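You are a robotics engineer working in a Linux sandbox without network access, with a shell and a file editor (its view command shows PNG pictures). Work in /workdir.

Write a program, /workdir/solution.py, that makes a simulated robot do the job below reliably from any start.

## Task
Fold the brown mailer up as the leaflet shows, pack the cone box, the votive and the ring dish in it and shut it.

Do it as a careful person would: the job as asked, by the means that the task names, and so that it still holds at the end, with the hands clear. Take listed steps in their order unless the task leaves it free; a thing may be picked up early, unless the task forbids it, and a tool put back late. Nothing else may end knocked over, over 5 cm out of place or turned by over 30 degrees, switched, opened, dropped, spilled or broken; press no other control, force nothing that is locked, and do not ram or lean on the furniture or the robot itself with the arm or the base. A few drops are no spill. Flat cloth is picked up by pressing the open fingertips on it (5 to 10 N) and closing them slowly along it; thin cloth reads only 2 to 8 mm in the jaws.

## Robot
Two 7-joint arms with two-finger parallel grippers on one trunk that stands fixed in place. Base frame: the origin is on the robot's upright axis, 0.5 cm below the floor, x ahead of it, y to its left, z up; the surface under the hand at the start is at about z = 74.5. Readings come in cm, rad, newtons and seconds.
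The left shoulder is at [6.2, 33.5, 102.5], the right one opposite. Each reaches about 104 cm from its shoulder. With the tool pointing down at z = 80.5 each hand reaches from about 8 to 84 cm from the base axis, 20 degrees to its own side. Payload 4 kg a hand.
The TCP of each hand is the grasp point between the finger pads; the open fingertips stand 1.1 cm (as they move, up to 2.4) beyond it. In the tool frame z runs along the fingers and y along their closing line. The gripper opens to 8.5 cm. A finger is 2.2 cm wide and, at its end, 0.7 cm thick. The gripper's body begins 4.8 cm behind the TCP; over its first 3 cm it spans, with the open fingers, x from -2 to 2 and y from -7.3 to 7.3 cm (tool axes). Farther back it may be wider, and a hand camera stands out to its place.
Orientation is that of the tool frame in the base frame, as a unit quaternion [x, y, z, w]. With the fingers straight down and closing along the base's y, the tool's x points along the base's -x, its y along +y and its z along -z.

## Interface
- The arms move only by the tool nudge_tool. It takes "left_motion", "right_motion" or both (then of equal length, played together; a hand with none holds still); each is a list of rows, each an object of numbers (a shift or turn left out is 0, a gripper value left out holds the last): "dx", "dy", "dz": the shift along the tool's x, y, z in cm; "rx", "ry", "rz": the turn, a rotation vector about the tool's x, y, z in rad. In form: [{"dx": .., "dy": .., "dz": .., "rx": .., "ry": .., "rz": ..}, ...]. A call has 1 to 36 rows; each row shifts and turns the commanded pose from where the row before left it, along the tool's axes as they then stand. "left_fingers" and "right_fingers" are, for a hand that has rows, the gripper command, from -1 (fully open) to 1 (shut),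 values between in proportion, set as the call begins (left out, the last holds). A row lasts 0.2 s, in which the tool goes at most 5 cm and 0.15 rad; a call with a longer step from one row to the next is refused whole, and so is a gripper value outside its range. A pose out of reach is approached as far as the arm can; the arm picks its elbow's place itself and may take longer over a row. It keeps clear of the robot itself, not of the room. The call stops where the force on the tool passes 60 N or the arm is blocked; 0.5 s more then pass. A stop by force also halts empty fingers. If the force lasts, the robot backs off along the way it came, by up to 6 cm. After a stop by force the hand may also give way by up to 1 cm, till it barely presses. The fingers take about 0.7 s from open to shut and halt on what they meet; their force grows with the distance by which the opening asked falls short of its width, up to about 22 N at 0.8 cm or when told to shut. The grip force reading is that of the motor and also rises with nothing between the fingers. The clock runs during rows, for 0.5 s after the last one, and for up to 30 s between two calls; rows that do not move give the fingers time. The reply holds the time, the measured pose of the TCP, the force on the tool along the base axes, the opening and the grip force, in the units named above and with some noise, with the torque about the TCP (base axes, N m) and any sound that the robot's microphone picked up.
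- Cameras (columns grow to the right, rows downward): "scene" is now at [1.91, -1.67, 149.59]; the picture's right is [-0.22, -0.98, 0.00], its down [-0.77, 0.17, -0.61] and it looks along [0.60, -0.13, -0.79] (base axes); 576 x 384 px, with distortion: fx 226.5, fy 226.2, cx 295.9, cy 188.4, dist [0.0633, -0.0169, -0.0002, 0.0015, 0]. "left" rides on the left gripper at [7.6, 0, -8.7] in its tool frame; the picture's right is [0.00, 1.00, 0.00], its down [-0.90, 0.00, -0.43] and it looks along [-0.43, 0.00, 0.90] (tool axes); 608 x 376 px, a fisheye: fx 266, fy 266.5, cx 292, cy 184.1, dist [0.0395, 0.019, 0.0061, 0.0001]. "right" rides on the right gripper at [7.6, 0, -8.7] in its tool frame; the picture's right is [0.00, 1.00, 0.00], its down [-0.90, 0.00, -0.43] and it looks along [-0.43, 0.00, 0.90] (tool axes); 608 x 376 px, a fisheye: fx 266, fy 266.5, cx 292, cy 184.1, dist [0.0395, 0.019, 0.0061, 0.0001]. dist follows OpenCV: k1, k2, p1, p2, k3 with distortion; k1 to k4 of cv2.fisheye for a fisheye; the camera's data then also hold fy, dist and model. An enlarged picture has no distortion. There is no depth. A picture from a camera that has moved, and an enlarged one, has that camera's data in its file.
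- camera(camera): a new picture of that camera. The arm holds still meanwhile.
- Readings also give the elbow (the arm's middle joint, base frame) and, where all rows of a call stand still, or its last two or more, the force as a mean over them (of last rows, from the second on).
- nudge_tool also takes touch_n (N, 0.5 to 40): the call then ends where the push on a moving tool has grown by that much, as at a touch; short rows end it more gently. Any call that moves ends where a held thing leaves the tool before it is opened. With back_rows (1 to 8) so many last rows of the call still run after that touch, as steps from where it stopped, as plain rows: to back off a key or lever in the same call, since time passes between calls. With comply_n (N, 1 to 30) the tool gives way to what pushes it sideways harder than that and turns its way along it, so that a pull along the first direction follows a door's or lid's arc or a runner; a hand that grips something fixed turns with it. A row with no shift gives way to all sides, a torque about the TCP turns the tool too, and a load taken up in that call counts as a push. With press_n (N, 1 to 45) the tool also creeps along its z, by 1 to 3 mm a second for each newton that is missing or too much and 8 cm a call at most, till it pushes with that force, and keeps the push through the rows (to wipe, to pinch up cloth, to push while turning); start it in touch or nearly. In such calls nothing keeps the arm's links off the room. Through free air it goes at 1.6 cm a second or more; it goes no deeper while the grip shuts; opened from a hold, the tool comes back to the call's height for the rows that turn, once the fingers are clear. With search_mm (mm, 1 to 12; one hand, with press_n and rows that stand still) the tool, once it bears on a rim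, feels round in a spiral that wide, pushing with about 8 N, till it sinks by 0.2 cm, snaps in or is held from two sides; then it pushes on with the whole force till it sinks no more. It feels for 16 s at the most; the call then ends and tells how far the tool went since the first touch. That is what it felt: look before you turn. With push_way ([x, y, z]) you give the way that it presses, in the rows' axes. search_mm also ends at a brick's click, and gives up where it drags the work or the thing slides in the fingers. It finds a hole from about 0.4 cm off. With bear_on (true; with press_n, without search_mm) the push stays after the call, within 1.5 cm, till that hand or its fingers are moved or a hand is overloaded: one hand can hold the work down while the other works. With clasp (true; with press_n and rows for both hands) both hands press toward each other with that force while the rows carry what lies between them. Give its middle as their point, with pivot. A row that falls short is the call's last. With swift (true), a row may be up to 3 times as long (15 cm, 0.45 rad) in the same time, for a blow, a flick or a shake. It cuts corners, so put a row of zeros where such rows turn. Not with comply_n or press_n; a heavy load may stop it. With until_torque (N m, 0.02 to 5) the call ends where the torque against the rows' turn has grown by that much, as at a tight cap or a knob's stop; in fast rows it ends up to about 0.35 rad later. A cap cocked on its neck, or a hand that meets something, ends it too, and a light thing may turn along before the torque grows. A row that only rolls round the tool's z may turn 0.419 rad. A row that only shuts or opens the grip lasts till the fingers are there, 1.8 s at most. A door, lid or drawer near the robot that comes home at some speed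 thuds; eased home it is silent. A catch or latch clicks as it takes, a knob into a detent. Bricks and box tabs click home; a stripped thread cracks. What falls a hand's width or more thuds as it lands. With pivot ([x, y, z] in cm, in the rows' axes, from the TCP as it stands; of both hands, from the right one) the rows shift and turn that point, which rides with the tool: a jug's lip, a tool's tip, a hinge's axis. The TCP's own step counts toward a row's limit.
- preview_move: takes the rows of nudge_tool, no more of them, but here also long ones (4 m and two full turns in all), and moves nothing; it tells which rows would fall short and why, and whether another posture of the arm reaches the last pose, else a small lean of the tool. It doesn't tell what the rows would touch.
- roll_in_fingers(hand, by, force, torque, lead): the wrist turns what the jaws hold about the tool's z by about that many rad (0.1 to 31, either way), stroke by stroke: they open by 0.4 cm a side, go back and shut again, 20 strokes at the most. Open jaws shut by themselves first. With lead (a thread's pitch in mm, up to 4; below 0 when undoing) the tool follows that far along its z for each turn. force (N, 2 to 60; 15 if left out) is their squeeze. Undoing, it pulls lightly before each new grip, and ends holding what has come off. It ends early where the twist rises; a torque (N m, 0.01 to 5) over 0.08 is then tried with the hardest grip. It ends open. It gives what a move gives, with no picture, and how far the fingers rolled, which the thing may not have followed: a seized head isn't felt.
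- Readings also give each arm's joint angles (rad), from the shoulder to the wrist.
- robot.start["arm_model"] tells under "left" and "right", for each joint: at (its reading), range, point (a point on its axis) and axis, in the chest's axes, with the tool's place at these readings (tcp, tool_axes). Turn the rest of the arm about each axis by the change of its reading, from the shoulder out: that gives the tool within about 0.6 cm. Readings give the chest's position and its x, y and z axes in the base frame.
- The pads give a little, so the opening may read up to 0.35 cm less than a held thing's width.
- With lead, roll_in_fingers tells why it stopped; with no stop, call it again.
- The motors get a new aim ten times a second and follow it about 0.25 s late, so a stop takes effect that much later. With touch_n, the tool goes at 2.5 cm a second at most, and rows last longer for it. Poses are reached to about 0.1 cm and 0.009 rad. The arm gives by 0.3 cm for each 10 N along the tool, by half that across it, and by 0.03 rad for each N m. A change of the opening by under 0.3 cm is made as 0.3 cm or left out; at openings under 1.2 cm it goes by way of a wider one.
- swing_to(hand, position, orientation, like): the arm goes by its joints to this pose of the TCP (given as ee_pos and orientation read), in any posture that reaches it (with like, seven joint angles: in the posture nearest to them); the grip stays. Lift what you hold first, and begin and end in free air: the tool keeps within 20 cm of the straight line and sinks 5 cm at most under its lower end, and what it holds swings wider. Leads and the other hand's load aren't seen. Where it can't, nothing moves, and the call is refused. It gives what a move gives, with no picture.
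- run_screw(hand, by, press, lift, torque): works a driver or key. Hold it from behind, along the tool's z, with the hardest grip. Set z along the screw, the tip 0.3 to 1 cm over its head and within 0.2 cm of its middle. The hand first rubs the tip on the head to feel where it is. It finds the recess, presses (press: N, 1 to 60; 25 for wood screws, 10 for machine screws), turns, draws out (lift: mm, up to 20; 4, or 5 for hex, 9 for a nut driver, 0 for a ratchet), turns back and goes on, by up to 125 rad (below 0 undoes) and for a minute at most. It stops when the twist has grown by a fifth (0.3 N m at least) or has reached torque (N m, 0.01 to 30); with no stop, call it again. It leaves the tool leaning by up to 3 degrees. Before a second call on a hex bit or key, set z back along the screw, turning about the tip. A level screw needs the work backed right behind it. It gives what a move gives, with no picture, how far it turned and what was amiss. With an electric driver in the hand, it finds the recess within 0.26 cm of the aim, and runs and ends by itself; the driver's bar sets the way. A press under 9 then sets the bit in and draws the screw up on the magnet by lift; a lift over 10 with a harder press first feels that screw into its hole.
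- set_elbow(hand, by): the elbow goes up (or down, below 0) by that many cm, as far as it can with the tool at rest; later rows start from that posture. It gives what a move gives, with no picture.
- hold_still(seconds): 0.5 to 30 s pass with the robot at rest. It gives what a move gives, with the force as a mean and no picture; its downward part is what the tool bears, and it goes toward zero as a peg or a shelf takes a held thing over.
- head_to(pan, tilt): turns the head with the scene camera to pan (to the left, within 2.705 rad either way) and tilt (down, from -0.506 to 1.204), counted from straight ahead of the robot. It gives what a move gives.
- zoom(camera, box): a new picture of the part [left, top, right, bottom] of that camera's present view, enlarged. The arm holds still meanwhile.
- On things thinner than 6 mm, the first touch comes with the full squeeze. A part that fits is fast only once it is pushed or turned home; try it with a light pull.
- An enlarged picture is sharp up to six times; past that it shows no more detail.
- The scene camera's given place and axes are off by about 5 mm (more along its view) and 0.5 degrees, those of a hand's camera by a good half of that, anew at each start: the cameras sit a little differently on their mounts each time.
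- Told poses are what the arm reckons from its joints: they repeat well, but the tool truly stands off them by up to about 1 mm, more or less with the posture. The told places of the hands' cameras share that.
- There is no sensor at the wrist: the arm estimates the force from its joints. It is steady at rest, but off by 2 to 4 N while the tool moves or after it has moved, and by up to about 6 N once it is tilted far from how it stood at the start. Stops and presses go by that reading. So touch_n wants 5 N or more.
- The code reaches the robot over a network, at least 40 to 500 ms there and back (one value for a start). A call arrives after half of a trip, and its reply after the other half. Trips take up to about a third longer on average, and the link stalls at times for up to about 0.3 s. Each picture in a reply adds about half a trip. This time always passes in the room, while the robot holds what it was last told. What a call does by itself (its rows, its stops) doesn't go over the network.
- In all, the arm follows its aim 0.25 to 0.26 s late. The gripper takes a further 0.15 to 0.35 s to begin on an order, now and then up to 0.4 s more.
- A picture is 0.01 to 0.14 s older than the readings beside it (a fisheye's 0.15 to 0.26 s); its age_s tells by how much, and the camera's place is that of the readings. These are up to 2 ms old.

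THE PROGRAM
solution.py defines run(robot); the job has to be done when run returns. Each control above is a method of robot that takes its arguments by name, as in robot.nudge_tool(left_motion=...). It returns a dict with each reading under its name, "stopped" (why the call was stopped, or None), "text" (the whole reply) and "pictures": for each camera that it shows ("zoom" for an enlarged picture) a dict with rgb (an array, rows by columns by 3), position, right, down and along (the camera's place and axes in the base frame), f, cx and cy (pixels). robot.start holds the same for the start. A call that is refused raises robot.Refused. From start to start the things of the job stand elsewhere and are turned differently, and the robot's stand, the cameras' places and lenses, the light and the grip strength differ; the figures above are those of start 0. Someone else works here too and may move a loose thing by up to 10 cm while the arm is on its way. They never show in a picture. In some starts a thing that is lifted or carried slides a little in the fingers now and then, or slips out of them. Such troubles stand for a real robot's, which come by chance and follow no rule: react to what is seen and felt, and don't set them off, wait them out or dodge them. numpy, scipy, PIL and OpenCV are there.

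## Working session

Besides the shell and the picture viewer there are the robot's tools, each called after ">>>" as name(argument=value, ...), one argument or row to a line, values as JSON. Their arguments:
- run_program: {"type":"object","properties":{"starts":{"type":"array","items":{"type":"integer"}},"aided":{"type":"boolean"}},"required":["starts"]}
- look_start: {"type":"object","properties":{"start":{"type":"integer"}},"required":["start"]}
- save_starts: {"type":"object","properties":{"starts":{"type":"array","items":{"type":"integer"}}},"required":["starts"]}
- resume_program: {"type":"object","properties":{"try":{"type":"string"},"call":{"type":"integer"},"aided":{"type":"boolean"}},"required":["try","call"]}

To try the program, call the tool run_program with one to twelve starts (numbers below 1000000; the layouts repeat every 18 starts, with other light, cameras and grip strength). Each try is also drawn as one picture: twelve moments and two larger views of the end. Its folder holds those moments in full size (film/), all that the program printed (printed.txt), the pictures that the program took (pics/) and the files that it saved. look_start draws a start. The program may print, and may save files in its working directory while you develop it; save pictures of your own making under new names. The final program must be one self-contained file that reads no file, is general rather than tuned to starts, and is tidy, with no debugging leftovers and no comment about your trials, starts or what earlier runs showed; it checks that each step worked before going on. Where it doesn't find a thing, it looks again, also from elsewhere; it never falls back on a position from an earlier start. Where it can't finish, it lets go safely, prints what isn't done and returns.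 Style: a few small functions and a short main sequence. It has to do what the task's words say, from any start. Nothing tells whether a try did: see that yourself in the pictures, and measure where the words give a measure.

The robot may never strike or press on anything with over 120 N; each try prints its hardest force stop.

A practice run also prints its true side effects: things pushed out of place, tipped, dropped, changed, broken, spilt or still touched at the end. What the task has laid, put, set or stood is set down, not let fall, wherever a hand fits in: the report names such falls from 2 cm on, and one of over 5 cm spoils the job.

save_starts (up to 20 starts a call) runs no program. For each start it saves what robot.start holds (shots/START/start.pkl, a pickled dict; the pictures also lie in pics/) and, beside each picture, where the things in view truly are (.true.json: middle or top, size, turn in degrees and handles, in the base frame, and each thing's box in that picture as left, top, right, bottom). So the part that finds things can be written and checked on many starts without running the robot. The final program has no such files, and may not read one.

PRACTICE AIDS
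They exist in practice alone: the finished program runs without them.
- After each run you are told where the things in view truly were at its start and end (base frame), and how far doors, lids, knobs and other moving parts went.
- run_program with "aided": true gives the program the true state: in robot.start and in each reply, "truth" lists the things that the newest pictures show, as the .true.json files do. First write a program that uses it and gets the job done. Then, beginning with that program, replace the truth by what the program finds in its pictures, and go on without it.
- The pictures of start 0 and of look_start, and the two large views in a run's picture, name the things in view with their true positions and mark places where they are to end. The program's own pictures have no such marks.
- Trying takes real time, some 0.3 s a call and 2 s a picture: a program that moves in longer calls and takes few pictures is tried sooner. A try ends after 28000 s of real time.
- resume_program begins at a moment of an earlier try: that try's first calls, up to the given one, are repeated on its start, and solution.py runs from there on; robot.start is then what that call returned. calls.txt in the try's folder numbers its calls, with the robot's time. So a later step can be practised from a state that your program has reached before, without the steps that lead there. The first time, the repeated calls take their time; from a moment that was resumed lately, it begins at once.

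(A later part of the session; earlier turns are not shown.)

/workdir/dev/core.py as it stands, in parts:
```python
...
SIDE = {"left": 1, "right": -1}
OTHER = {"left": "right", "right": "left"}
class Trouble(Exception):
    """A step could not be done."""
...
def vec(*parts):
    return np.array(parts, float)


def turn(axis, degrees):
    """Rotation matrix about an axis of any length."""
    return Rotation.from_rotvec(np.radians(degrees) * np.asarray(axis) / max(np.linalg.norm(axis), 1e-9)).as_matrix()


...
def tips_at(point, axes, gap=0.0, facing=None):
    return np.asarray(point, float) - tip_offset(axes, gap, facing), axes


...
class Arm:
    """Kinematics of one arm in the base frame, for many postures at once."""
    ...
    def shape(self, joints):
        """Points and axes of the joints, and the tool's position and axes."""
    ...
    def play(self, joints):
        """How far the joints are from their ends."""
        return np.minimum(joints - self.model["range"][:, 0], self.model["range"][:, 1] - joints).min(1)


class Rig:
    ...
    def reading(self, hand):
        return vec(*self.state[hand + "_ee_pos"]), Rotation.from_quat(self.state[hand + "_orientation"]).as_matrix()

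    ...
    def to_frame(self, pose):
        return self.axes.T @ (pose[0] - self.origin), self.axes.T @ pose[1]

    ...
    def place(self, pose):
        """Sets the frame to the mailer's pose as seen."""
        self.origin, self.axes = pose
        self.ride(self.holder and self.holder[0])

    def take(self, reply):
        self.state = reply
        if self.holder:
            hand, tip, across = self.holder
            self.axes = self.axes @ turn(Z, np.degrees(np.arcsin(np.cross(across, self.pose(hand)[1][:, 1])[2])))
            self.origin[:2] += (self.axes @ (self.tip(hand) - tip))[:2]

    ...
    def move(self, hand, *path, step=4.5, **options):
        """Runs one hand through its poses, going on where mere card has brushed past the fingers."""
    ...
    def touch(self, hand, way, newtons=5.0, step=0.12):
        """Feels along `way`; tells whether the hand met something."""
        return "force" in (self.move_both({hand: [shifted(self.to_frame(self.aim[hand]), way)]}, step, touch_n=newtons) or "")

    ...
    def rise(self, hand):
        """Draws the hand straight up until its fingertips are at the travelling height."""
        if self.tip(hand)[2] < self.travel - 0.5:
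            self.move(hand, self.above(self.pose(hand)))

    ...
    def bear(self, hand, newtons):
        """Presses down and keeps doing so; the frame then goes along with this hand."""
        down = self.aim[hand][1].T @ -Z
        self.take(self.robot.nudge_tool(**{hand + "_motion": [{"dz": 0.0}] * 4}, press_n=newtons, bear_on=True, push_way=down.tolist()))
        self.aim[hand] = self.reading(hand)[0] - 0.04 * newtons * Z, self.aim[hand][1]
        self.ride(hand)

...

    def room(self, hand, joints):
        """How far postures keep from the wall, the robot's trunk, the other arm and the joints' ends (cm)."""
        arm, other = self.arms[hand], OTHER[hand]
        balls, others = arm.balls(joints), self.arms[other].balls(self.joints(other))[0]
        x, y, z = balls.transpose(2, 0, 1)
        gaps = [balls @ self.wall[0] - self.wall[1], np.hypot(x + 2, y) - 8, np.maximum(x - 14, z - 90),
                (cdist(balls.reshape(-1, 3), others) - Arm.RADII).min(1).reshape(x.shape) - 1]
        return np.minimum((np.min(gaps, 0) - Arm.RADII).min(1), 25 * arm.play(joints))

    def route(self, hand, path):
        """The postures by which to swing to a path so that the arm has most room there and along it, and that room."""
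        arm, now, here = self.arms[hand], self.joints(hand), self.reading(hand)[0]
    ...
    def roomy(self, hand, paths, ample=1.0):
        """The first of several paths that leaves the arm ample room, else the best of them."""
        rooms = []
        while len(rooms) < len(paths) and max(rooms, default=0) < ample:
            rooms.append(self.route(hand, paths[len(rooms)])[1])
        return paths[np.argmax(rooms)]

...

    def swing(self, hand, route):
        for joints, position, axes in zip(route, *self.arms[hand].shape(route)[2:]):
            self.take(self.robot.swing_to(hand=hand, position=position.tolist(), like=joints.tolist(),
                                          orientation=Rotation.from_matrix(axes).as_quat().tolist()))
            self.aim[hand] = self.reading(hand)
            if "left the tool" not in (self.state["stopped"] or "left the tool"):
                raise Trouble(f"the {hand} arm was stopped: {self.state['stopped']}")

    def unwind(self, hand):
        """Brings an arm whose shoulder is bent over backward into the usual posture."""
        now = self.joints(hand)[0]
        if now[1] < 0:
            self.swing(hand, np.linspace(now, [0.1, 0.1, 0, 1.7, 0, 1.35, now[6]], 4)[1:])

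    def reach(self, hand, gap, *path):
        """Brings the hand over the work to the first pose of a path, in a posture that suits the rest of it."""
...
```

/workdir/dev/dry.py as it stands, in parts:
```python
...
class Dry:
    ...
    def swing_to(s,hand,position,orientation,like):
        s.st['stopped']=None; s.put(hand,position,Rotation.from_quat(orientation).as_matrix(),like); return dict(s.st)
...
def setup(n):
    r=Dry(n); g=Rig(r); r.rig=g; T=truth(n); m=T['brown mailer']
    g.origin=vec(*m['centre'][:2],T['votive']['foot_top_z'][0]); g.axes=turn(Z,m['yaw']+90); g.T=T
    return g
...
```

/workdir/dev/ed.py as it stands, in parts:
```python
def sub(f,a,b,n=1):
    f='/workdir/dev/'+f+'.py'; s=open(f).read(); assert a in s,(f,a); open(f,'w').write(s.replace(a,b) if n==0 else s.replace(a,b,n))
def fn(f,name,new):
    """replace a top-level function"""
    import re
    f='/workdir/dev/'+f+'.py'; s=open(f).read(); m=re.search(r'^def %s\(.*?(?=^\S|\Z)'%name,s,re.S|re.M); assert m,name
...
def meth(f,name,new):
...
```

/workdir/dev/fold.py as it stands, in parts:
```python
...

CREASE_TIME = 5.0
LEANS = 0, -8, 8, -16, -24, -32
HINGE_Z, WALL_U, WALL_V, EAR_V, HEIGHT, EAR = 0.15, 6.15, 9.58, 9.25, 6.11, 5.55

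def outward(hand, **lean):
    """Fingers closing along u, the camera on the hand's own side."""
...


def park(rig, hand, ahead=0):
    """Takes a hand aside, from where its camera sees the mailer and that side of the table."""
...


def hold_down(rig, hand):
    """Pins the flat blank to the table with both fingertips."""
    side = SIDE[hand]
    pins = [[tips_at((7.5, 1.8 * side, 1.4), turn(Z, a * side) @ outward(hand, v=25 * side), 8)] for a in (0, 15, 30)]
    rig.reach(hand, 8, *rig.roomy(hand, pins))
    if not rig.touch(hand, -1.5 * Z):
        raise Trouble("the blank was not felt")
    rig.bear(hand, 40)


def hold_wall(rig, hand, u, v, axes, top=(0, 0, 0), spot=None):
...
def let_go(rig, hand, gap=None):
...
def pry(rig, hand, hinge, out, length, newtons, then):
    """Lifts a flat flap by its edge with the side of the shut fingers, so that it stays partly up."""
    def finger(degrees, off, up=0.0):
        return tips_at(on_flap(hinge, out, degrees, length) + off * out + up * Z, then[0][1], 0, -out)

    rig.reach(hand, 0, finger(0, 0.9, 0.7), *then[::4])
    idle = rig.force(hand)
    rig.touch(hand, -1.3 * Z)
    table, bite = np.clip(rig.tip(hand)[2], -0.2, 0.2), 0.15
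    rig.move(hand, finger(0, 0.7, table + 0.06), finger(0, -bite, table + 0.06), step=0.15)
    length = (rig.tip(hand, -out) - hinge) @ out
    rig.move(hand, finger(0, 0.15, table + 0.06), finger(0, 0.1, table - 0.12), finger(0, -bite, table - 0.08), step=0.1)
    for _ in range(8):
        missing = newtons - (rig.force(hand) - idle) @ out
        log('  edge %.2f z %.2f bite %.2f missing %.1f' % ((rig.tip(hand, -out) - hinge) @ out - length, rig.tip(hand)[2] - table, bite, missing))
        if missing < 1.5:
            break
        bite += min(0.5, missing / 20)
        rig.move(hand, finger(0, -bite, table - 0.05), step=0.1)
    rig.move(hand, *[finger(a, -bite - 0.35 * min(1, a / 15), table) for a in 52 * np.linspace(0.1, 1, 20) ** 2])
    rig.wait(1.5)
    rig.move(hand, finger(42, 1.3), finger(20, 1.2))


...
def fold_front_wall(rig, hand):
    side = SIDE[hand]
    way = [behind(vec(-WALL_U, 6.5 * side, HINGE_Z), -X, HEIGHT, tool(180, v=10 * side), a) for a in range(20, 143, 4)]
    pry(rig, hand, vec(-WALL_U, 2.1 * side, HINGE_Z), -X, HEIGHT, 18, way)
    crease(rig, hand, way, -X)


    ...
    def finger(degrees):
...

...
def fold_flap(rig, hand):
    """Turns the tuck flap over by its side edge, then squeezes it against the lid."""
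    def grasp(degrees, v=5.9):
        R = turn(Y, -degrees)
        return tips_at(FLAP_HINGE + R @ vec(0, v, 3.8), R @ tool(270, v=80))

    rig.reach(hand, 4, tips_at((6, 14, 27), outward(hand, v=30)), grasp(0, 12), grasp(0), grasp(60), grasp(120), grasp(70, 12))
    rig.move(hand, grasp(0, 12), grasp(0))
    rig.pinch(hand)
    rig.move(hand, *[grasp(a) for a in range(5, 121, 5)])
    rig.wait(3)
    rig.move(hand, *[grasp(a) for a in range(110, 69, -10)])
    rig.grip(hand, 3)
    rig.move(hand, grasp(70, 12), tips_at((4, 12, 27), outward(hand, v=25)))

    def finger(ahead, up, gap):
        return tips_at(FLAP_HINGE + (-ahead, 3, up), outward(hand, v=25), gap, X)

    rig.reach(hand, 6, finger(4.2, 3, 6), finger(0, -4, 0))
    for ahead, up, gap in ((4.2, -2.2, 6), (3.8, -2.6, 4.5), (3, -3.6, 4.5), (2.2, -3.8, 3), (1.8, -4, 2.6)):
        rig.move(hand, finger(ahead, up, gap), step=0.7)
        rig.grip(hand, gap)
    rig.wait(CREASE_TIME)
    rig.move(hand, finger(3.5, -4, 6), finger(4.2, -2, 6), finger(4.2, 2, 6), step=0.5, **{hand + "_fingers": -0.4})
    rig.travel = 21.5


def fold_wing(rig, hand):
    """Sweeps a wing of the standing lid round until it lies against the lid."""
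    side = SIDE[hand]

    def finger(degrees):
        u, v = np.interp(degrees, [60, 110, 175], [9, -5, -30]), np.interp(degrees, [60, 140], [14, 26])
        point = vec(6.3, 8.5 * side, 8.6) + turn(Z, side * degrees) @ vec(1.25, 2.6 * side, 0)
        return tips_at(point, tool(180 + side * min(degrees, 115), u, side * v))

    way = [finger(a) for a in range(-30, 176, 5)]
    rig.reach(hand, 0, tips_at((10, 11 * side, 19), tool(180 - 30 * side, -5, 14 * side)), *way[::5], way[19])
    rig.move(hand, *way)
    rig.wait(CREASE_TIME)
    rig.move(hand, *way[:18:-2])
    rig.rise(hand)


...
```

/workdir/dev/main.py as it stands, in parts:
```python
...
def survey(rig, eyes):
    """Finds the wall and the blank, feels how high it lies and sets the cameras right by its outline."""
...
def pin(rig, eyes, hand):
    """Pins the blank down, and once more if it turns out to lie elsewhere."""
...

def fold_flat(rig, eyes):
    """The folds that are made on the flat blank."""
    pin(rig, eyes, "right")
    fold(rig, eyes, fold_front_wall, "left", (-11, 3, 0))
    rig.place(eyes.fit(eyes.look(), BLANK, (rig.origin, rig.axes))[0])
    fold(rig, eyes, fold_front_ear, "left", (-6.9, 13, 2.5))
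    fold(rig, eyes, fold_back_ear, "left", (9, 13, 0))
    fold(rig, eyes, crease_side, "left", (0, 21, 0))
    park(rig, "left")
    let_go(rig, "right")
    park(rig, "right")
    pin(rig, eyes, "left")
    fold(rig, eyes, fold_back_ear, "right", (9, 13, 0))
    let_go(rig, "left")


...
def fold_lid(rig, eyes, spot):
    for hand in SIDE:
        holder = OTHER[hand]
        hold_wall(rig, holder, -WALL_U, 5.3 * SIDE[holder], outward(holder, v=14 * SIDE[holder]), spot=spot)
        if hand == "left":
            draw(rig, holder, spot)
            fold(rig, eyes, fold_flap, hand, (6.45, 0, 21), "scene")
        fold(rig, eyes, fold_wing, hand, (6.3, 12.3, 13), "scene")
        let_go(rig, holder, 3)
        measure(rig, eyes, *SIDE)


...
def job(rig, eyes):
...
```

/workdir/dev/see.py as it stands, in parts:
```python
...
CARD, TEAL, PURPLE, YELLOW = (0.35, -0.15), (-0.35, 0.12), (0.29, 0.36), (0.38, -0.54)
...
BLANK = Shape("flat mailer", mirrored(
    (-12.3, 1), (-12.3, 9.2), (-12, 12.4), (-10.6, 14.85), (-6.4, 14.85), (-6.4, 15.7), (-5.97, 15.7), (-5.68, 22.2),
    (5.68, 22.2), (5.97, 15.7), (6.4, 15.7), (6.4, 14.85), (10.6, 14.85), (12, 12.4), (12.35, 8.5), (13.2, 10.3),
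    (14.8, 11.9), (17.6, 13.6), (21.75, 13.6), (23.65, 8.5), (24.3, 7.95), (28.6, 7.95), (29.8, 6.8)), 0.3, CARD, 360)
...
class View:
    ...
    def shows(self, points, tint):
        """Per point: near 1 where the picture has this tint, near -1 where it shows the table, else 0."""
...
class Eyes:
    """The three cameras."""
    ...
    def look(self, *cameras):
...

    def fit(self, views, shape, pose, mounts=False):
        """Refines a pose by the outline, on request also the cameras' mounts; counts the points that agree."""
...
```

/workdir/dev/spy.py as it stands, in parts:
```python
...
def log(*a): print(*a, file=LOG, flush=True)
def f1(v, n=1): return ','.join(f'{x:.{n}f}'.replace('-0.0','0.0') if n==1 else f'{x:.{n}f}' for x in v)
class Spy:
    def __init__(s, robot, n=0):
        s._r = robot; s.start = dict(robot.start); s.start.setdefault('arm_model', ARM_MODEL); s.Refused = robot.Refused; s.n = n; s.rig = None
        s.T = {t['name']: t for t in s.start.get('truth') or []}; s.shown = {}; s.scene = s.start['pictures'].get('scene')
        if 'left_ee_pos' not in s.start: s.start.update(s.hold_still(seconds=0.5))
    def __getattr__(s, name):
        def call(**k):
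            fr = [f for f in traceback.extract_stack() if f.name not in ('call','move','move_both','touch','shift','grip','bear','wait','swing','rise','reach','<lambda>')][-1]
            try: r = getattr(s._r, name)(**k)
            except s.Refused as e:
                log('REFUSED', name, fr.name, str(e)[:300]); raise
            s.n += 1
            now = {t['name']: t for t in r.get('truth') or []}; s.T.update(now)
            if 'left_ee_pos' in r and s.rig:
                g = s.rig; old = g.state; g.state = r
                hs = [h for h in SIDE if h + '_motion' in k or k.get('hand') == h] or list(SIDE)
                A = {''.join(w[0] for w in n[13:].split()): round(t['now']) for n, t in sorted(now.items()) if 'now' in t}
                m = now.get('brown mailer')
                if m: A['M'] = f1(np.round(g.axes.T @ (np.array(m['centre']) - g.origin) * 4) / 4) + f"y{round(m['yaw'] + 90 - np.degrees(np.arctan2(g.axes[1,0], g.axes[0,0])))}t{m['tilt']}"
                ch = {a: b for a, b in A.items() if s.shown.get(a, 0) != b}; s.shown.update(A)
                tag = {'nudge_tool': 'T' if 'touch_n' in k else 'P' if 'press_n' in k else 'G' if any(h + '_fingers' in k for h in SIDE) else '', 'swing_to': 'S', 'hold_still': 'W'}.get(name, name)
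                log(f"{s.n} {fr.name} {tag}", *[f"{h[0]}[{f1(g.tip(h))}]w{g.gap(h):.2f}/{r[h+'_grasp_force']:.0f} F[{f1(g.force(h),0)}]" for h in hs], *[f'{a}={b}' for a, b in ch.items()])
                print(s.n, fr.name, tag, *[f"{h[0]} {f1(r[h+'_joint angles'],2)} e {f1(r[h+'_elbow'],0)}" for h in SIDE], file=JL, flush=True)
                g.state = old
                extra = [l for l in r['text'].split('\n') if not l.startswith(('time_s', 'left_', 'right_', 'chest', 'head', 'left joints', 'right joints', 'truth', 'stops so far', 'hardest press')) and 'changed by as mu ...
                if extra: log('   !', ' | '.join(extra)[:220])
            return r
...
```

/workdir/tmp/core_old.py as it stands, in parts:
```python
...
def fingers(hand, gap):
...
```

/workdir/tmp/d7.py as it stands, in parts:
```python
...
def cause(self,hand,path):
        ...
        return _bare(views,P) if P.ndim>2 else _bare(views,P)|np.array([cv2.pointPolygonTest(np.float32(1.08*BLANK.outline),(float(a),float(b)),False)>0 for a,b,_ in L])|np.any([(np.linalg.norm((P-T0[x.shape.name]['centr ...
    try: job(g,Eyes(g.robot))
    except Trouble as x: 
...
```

View /workdir/runs/071_start1/film.png

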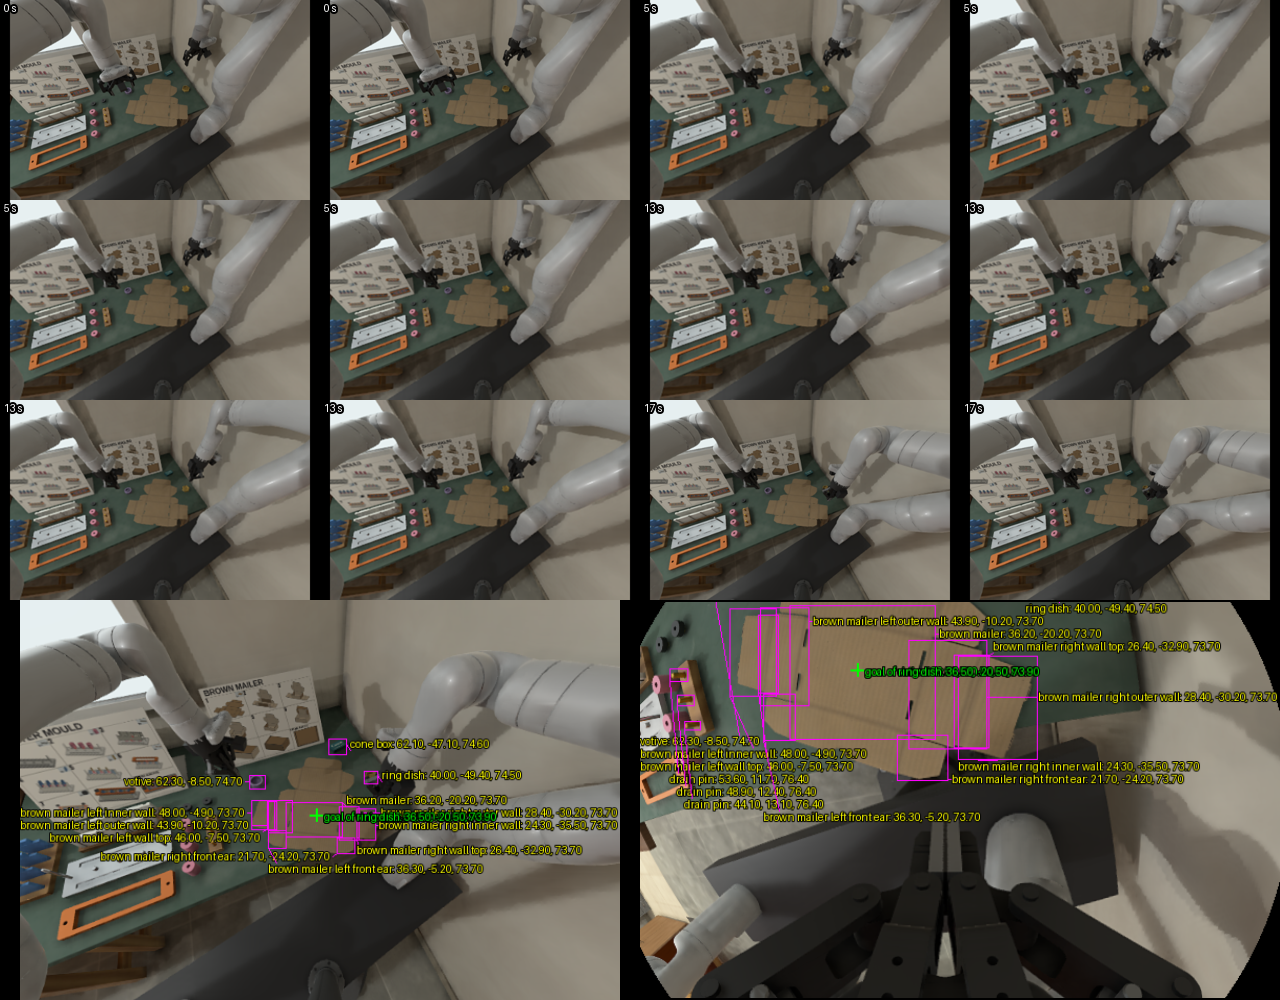

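```bash
cd /workdir
cat > tmp/e.py <<'E'
exec(open('/workdir/dev/ed.py').read())
meth('core','room','''
    def room(self, hand, joints):
        """How far postures keep from the wall, the robot's trunk and shoulder, the other arm and the joints' ends (cm)."""
        arm, other = self.arms[hand], OTHER[hand]
        balls, others = arm.balls(joints), self.arms[other].balls(self.joints(other))[0]
        (x, y, z), shoulder = balls.transpose(2, 0, 1), arm.model["point"][0]
        gaps = [balls @ self.wall[0] - self.wall[1], np.hypot(x + 2, y) - 8, np.maximum(x - 14, z - 90),
                np.where(Arm.RADII < 5, np.hypot(x - shoulder[0], y - shoulder[1]) - 9, np.inf),
                (cdist(balls.reshape(-1, 3), others) - Arm.RADII).min(1).reshape(x.shape) - 1]
        return np.minimum((np.min(gaps, 0) - Arm.RADII).min(1), 25 * arm.play(joints))
''')
meth('core','swing','''
    def swing(self, hand, route):
        """Goes through postures by the joints, or by rows where the robot finds no such way."""
        for joints, position, axes in zip(route, *self.arms[hand].shape(route)[2:]):
            try:
                self.take(self.robot.swing_to(hand=hand, position=position.tolist(), like=joints.tolist(),
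                                              orientation=Rotation.from_matrix(axes).as_quat().tolist()))
            except self.robot.Refused:
                self.move(hand, self.to_frame((position, axes)))
            self.aim[hand] = self.reading(hand)
            if "left the tool" not in (self.state["stopped"] or "left the tool"):
                raise Trouble(f"the {hand} arm was stopped: {self.state['stopped']}")
''')
fn('fold','hold_down','''
def hold_down(rig, hand):
    """Pins the flat blank to the table with the shut fingers."""
    side = SIDE[hand]
    pins = [[tips_at((3.5, 1.3 * side, 1.4), turn(Z, a * side) @ outward(hand, v=25 * side))] for a in (0, 15, 30)]
    rig.reach(hand, 0, *rig.roomy(hand, pins))
    if not rig.touch(hand, -1.5 * Z):
        raise Trouble("the blank was not felt")
    rig.bear(hand, 45)
''')
sub('fold','pry(rig, hand, vec(-WALL_U, 2.1 * side, HINGE_Z)','pry(rig, hand, vec(-WALL_U, -2.1 * side, HINGE_Z)')
sub('fold','    rig.move(hand, *[finger(a, -bite - 0.35 * min(1, a / 15), table) for','    more = max(0.35, 0.55 * bite)\n    rig.move(hand, *[finger(a, -bite - more * min(1, a / 10), table) for')
sub('fold',"    rig.travel = 21.5\n","    rig.travel = 21.5\n    park(rig, hand)\n")
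sub('fold',"    rig.move(hand, *way[:18:-2])\n    rig.rise(hand)","    rig.move(hand, *way[:18:-2])\n    park(rig, hand)")
sub('fold',"(1.8, -4, 2.6)):","(1.6, -4, 2.2)):")
fn('main','fold','''
def fold(rig, eyes, step, hand, spot, shape=None):
    """Does a fold until no card shows at a spot where the panel was before; with a shape, the mailer is measured anew."""
    points = vec(1, SIDE[hand], 1) * spot + np.outer(np.linspace(-0.6, 0.6, 5), Y)
    for _ in range(4):
        step(rig, hand)
        views = eyes.look(hand, OTHER[hand], "scene") if shape else eyes.look(hand)
        if shape:
            rig.place(eyes.fit(views, shape, (rig.origin, rig.axes))[0])
        card = views[0].shows(rig.origin + points @ rig.axes.T, CARD).mean()
        log('  check %s %.2f' % (step.__name__, card))
        if card < 0.6:
            return
    raise Trouble(f"{step.__name__} did not work on the {hand}")
''')
fn('main','fold_flat','''
def fold_flat(rig, eyes):
    """The folds that are made on the flat blank."""
    pin(rig, eyes, "right")
    fold(rig, eyes, fold_front_wall, "left", (-11, 3, 0), BLANK)
    fold(rig, eyes, fold_front_ear, "left", (-6.9, 13, 2.5), BLANK)
    fold(rig, eyes, fold_back_ear, "left", (9, 13, 0), BLANK)
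    fold(rig, eyes, crease_side, "left", (0, 21, 0), BLANK)
    park(rig, "left")
    let_go(rig, "right")
    park(rig, "right")
    pin(rig, eyes, "left")
    fold(rig, eyes, fold_back_ear, "right", (9, 13, 0), BLANK)
    let_go(rig, "left")
''')
sub('main','(6.45, 0, 21), "scene")','(6.45, 5, 22))'); sub('main','(6.3, 12.3, 13), "scene")','(6.3, 12.3, 13))')
sub('spy',"                ch = {a: b","                for nm in ('votive', 'ring dish', 'cone box'):\n                    if nm in now and np.linalg.norm(np.array(now[nm]['centre']) - s.at.setdefault(nm, np.array(now[nm]['centre']))) > 0.5: s.at[nm] = np.array(now[nm]['centre']); A[nm[:4]] = f1(g.axes.T @ (s.at[nm] - g.origin)) + f\"t{now[nm].get('tilt')}\"\n                ch = {a: b")
sub('spy',"s.shown = {};","s.shown = {}; s.at = {};")
E
python3 tmp/e.py; dev/l 71 3 | grep -E 'fold_flap' | cut -c1-150 | head -30; dev/d18
```

```text
422 fold_flap G l[0.1,22.0,29.1]w4.00/0 F[-1,0,1]
423 fold_flap S l[6.0,14.1,27.1]w4.00/0 F[0,1,1]
424 fold_flap  l[6.0,14.0,27.1]w4.00/0 F[-0,1,0]
425 fold_flap  l[6.4,6.0,22.0]w4.00/0 F[1,3,-1] l=0
427 fold_flap  l[3.1,5.9,16.5]w0.29/21 F[1,4,4] l=1 tf=120 M=0.2,0.0,0.2y0t0
428 fold_flap W l[3.1,5.9,16.5]w0.32/21 F[1,4,4] r[-6.1,-5.3,0.6]w0.32/21 F[-5,-3,29]
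429 fold_flap  l[3.0,5.9,19.5]w0.32/21 F[2,3,2] l=0 tf=71
430 fold_flap G l[2.9,6.0,19.4]w2.99/0 F[2,2,-2] tf=68 M=0.0,0.0,0.2y0t0
431 fold_flap  l[4.0,12.1,27.0]w2.99/0 F[-0,1,1] liw=90
432 fold_flap G l[4.1,12.3,27.4]w6.01/0 F[0,2,2]
433 fold_flap S l[5.2,3.1,27.5]w6.01/0 F[0,1,1]
434 fold_flap  l[5.2,2.9,21.2]w6.01/0 F[-0,0,2]
435 fold_flap  l[5.2,2.8,16.1]w6.05/2 F[-1,2,5] l=4 tf=125
436 fold_flap G l[5.2,2.8,16.1]w6.05/2 F[-1,2,5] bw=90
437 fold_flap  l[4.9,2.9,15.9]w6.05/0 F[-0,0,3] l=5
438 fold_flap G l[4.9,2.9,15.7]w4.57/1 F[-1,2,3] l=1 tf=132
439 fold_flap  l[5.6,2.9,14.6]w4.57/1 F[-1,2,4] l=0 tf=145
440 fold_flap G l[5.6,2.9,14.6]w4.57/1 F[-1,3,3]
441 fold_flap  l[5.6,2.9,14.6]w4.57/1 F[-1,3,3]
442 fold_flap G l[5.7,2.8,14.4]w3.10/1 F[-1,3,3] bw=89 l=-3 tf=150
443 fold_flap  l[5.9,2.8,14.4]w3.10/1 F[-1,1,3] l=-4 tf=152
444 fold_flap G l[5.9,2.9,14.2]w2.66/1 F[-1,2,1] l=-3 tf=155
445 fold_flap W l[5.9,2.8,14.2]w2.66/2 F[-1,2,1] r[-6.1,-5.3,0.5]w0.32/21 F[-4,-3,29]
446 fold_flap G l[5.2,2.9,20.1]w5.98/1 F[-1,1,0] l=-4 tf=80 M=0.2,0.0,0.2y0t0
  check fold_flap 0.87
448 fold_flap  l[5.2,2.8,22.0]w5.98/0 F[0,1,0] l=-1 tf=81 M=0.0,0.0,0.2y0t0
449 fold_flap G l[5.1,2.6,21.6]w4.03/0 F[-0,1,1]
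450 fold_flap S l[6.0,14.1,27.2]w4.03/0 F[-0,1,0]
451 fold_flap  l[5.9,14.0,27.1]w4.03/0 F[-0,1,1]
452 fold_flap  l[6.4,6.0,22.0]w4.03/0 F[2,3,-2]
0 [47 -16] > [53 -5] 5 S[53 -8]5 roll_side.r 0.2 (other, (0.2, 15, 11.0)); worst -1.9 fold/fold_front_wall/pry.l ('other', (-1.9, 12.0, 13.0))
1 [36 -20] > [47 -9] 5 S[47 -9]5 hold_down.r -0.0 (play, -0.0); roll_side.r 0.2 (other, (0.2, 15, 11.0)); worst -20.0 lock_side/<genexpr>/roll_side.l ('other', (3.4, 14.0, 15.0))
2 [40 -21] > [53 -6] 5 S[53 -6]5 roll_side.r 0.2 (other, (0.2, 15, 11.0)); pick.r 0.5 (wall, (0.5, 7.0)); [cone r [-1 -40] y32 l10 STAGE [-3 -17]] worst -1.9 fold/fold_front_wall/pry.l ('other', (-1.9, 12.0, 13.0))
3 [48 -6] > [53 -4] 5 S[53 -4]5 roll_side.r 0.2 (other, (0.2, 15, 11.0)); worst -1.9 fold/fold_front_wall/pry.l ('other', (-1.9, 12.0, 13.0))
4 [46 -16] > [53 -9] 5 S[53 -9]5 roll_side.r 0.2 (other, (0.2, 15, 11.0)); worst -1.9 fold/fold_front_wall/pry.l ('other', (-1.9, 12.0, 13.0))
5 [45 -10] > [53 -4] 5 S[53 -4]5 roll_side.r 0.2 (other, (0.2, 15, 11.0)); worst -1.9 fold/fold_front_wall/pry.l ('other', (-1.9, 12.0, 13.0))
6 [40 -19] > [53 -13] 5 S[50 -13]5 roll_side.r 0.2 (other, (0.2, 15, 11.0)); pick.r 0.3 (mast, (0.3, 2.0)); worst -1.9 fold/fold_front_wall/pry.l ('other', (-1.9, 12.0, 13.0))
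7 [47 -19] > [53 -4] 5 S[53 -4]5 roll_side.r 0.2 (other, (0.2, 15, 11.0)); [cone r [-3 -43] y92 l15 STAGE [-13 0]] worst -1.9 fold/fold_front_wall/pry.l ('other', (-1.9, 12.0, 13.0))
8 [33 -9] > [52 -13] 5 S[49 -12]0 front_wall.l -0.5 (bar, (-0.5, 13.0)); roll_side.r 0.2 (other, (0.2, 15, 11.0)); worst -1.9 fold/fold_front_wall/pry.l ('other', (-1.9, 12.0, 13.0))
9 [43 -7] > [53 -6] 5 S[53 -6]5 roll_side.r 0.2 (other, (0.2, 15, 11.0)); worst -1.9 fold/fold_front_wall/pry.l ('other', (-1.9, 12.0, 13.0))
10 [55 20] > [56 10] 5 S[56 12]15 back_ear.r 0.4 (other, (0.4, 13, 13.0)); roll_side.r 0.0 (mast, (0, 2.0)); worst -1.9 fold/fold_front_wall/pry.l ('other', (-1.9, 12.0, 13.0))
11 [43 -7] > [53 -4] 5 S[53 -4]5 roll_side.r 0.2 (other, (0.2, 15, 11.0)); worst -1.9 fold/fold_front_wall/pry.l ('other', (-1.9, 12.0, 13.0))
12 [56 2] > [53 -4] 5 S[53 -2]5 roll_side.r 0.2 (other, (0.2, 15, 11.0)); worst -1.9 fold/fold_front_wall/pry.l ('other', (-1.9, 12.0, 13.0))
13 [56 2] > [53 -4] 5 S[53 -4]5 roll_side.r 0.2 (other, (0.2, 15, 11.0)); worst -1.9 fold/fold_front_wall/pry.l ('other', (-1.9, 12.0, 13.0))
14 [51 -19] > [53 -4] 5 S[53 -4]5 roll_side.r 0.2 (other, (0.2, 15, 11.0)); [cone r [-8 -40] y38 l10 STAGE [-3 -17]] worst -1.9 fold/fold_front_wall/pry.l ('other', (-1.9, 12.0, 13.0))
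15 [52 -12] > [53 -4] 5 S[53 -4]5 roll_side.r 0.2 (other, (0.2, 15, 11.0)); worst -1.9 fold/fold_front_wall/pry.l ('other', (-1.9, 12.0, 13.0))
16 [38 -25] > [54 -13] 5 S[53 -16]5 front_wall.l -2.0 (Sother, (-2, 7, 1.0)); roll_side.r 0.2 (other, (0.2, 15, 11.0)); worst -1.9 fold/fold_front_wall/pry.l ('other', (-1.9, 12.0, 13.0))
17 [44 -16] > [53 -4] 5 S[53 -4]5 roll_side.r 0.2 (other, (0.2, 15, 11.0)); worst -1.9 fold/fold_front_wall/pry.l ('other', (-1.9, 12.0, 13.0))
```

```bash
cd /workdir; cat > tmp/e.py <<'E'
exec(open('/workdir/dev/ed.py').read())
fn('fold','hold_down','''
def hold_down(rig, hand):
    """Pins the flat blank to the table with the shut fingers."""
    side = SIDE[hand]
    pins = [[tips_at((3.5, PIN_V - 0.9 * side, 1.6), turn(Z, a * side) @ outward(hand, v=PL * side))] for a in PA]
    rig.reach(hand, 0, *rig.roomy(hand, pins))
    if not rig.touch(hand, -1.5 * Z):
        raise Trouble("the blank was not felt")
    rig.bear(hand, 45)
''')
sub('fold','vec(-WALL_U, -2.1 * side, HINGE_Z)','vec(-WALL_U, PIN_V, HINGE_Z)')
sub('fold','CREASE_TIME = 5.0\n','CREASE_TIME = 5.0\nPIN_V = 2.0; PL = 36; PA = 0, 15, 30\n')
sub('fold','rig.reach(hand, 0, finger(0, 0.9, 0.7), *then[::4])','rig.reach(hand, 0, finger(0, 0.9, 0.7), finger(52, -1), *then[::4])')
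E
python3 tmp/e.py
cat > tmp/d8.py <<'E'
s=open('/workdir/tmp/d7.py').read().replace("try: job(g,Eyes(g.robot))","try: e=Eyes(g.robot); survey(g,e); fold_flat(g,e)").replace("THR=0.5","THR=1.0; import os; exec(os.environ.get('V',''))")
exec(s)
E
cat > dev/f18 <<'E'
#!/bin/bash
cd /workdir; export OMP_NUM_THREADS=1; python3 tmp/d8.py 0 1 2 6 > tmp/o0 2>&1 & python3 tmp/d8.py 8 10 12 16 > tmp/o1 2>&1; wait; cat tmp/o0 tmp/o1 | sed 's/\. / /g; s/\.\]/]/g; s/\[ */[/g; s/  */ /g'
E
chmod +x dev/f18; dev/f18; V='PL=42' dev/f18
```

```text
0 [47 -16] > [47 -16] 4 front_ear.l 0.3 (other, (0.3, 14, 14.0)); worst -0.1 fold/fold_front_wall/pry.l ('other', (-0.1, 16.0, 14.0))
1 [36 -20] > [36 -20] -38 hold_down.r -1.2 (play, -1.2); front_ear.l 0.3 (other, (0.3, 14, 14.0)); worst -1.2 pin/hold_down/reach.r ('play', -1.2)
2 [40 -21] > [40 -21] -7 front_ear.l 0.3 (other, (0.3, 14, 14.0)); worst -0.1 fold/fold_front_wall/pry.l ('other', (-0.1, 16.0, 14.0))
6 [40 -19] > [40 -19] 2 front_ear.l 0.3 (other, (0.3, 14, 14.0)); worst -0.1 fold/fold_front_wall/pry.l ('other', (-0.1, 16.0, 14.0))
8 [33 -9] > [33 -9] -16 front_wall.l 0.6 (bar, (0.6, 13.0)); front_ear.l 0.3 (other, (0.3, 14, 14.0)); worst -0.1 fold/fold_front_wall/pry.l ('other', (-0.1, 16.0, 14.0))
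10 [55 20] > [55 20] 19 front_ear.l 0.3 (other, (0.3, 14, 14.0)); worst -0.1 fold/fold_front_wall/pry.l ('other', (-0.1, 16.0, 14.0))
12 [56 2] > [56 2] 17 front_ear.l 0.3 (other, (0.3, 14, 14.0)); worst -0.1 fold/fold_front_wall/pry.l ('other', (-0.1, 16.0, 14.0))
16 [38 -25] > [38 -25] 28 front_ear.l 0.3 (other, (0.3, 14, 14.0)); worst -0.1 fold/fold_front_wall/pry.l ('other', (-0.1, 16.0, 14.0))
0 [47 -16] > [47 -16] 4 
1 [36 -20] > [36 -20] -38 hold_down.r -1.9 (play, -1.9); worst -1.9 <module>/fold_flat/let_go.r ('play', -1.9)
2 [40 -21] > [40 -21] -7 
6 [40 -19] > [40 -19] 2 
8 [33 -9] > [33 -9] -16 front_wall.l 0.6 (bar, (0.6, 13.0)); 
10 [55 20] > [55 20] 19 
12 [56 2] > [56 2] 17 
16 [38 -25] > [38 -25] 28 
```

```bash
cd /workdir; cat > tmp/e.py <<'E'
exec(open('/workdir/dev/ed.py').read())
sub('fold','(3.5, PIN_V - 0.9 * side, 1.6)','(3.5, -2.7 * side, 1.8)')
E
python3 tmp/e.py; cat > tmp/q.py <<'E'
s=open('/workdir/tmp/d7.py').read().split("for n in map")[0]; exec(s)
for n in (1,8):
  g=setup(n); g.true=g.origin.copy(),g.axes.copy(); e=Eyes(g.robot); survey(g,e)
  for PL in (30,36):
    print(n,PL,[cause(g,'right',[tips_at((3.5,2.7,1.8),turn(Z,-a)@outward('right',v=-PL))]) for a in (-45,-30,-15,0,15,30,45,60)])
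E
python3 tmp/q.py
```

```text
1 30 ['8play3', '7play3', '3play3', '-0play3', '-2play3', '-3play3', '-2play3', '0play3']
1 36 ['8wall3b3', '7play2', '3play3', '-1play3', '-4play3', '-5play3', '-4play3', '-2play3']
8 30 ['9Swallb0', '9Swallb3', '6play3', '3play3', '1play3', '0play3', '1play3', '2play3']
8 36 ['9Swallb3', '9Swallb3', '6play3', '2play3', '-1play3', '-2play3', '-2play3', '0play3']
```

```bash
cd /workdir; cat > tmp/e.py <<'E'
exec(open('/workdir/dev/ed.py').read())
sub('fold','PIN_V = 2.0; PL = 36; PA = 0, 15, 30\n','')
sub('fold','v=PL * side))] for a in PA]','v=36 * side))] for a in (0, -15, 15, 30)]')
sub('fold','vec(-WALL_U, PIN_V, HINGE_Z)','vec(-WALL_U, 2 * side, HINGE_Z)')
E
python3 tmp/e.py; cat > dev/t9.py <<'E'
def trial(g):
    e = Eyes(g.robot); survey(g, e); fold_flat(g, e)
E
dev/b t9
```

```text
(no output)
```

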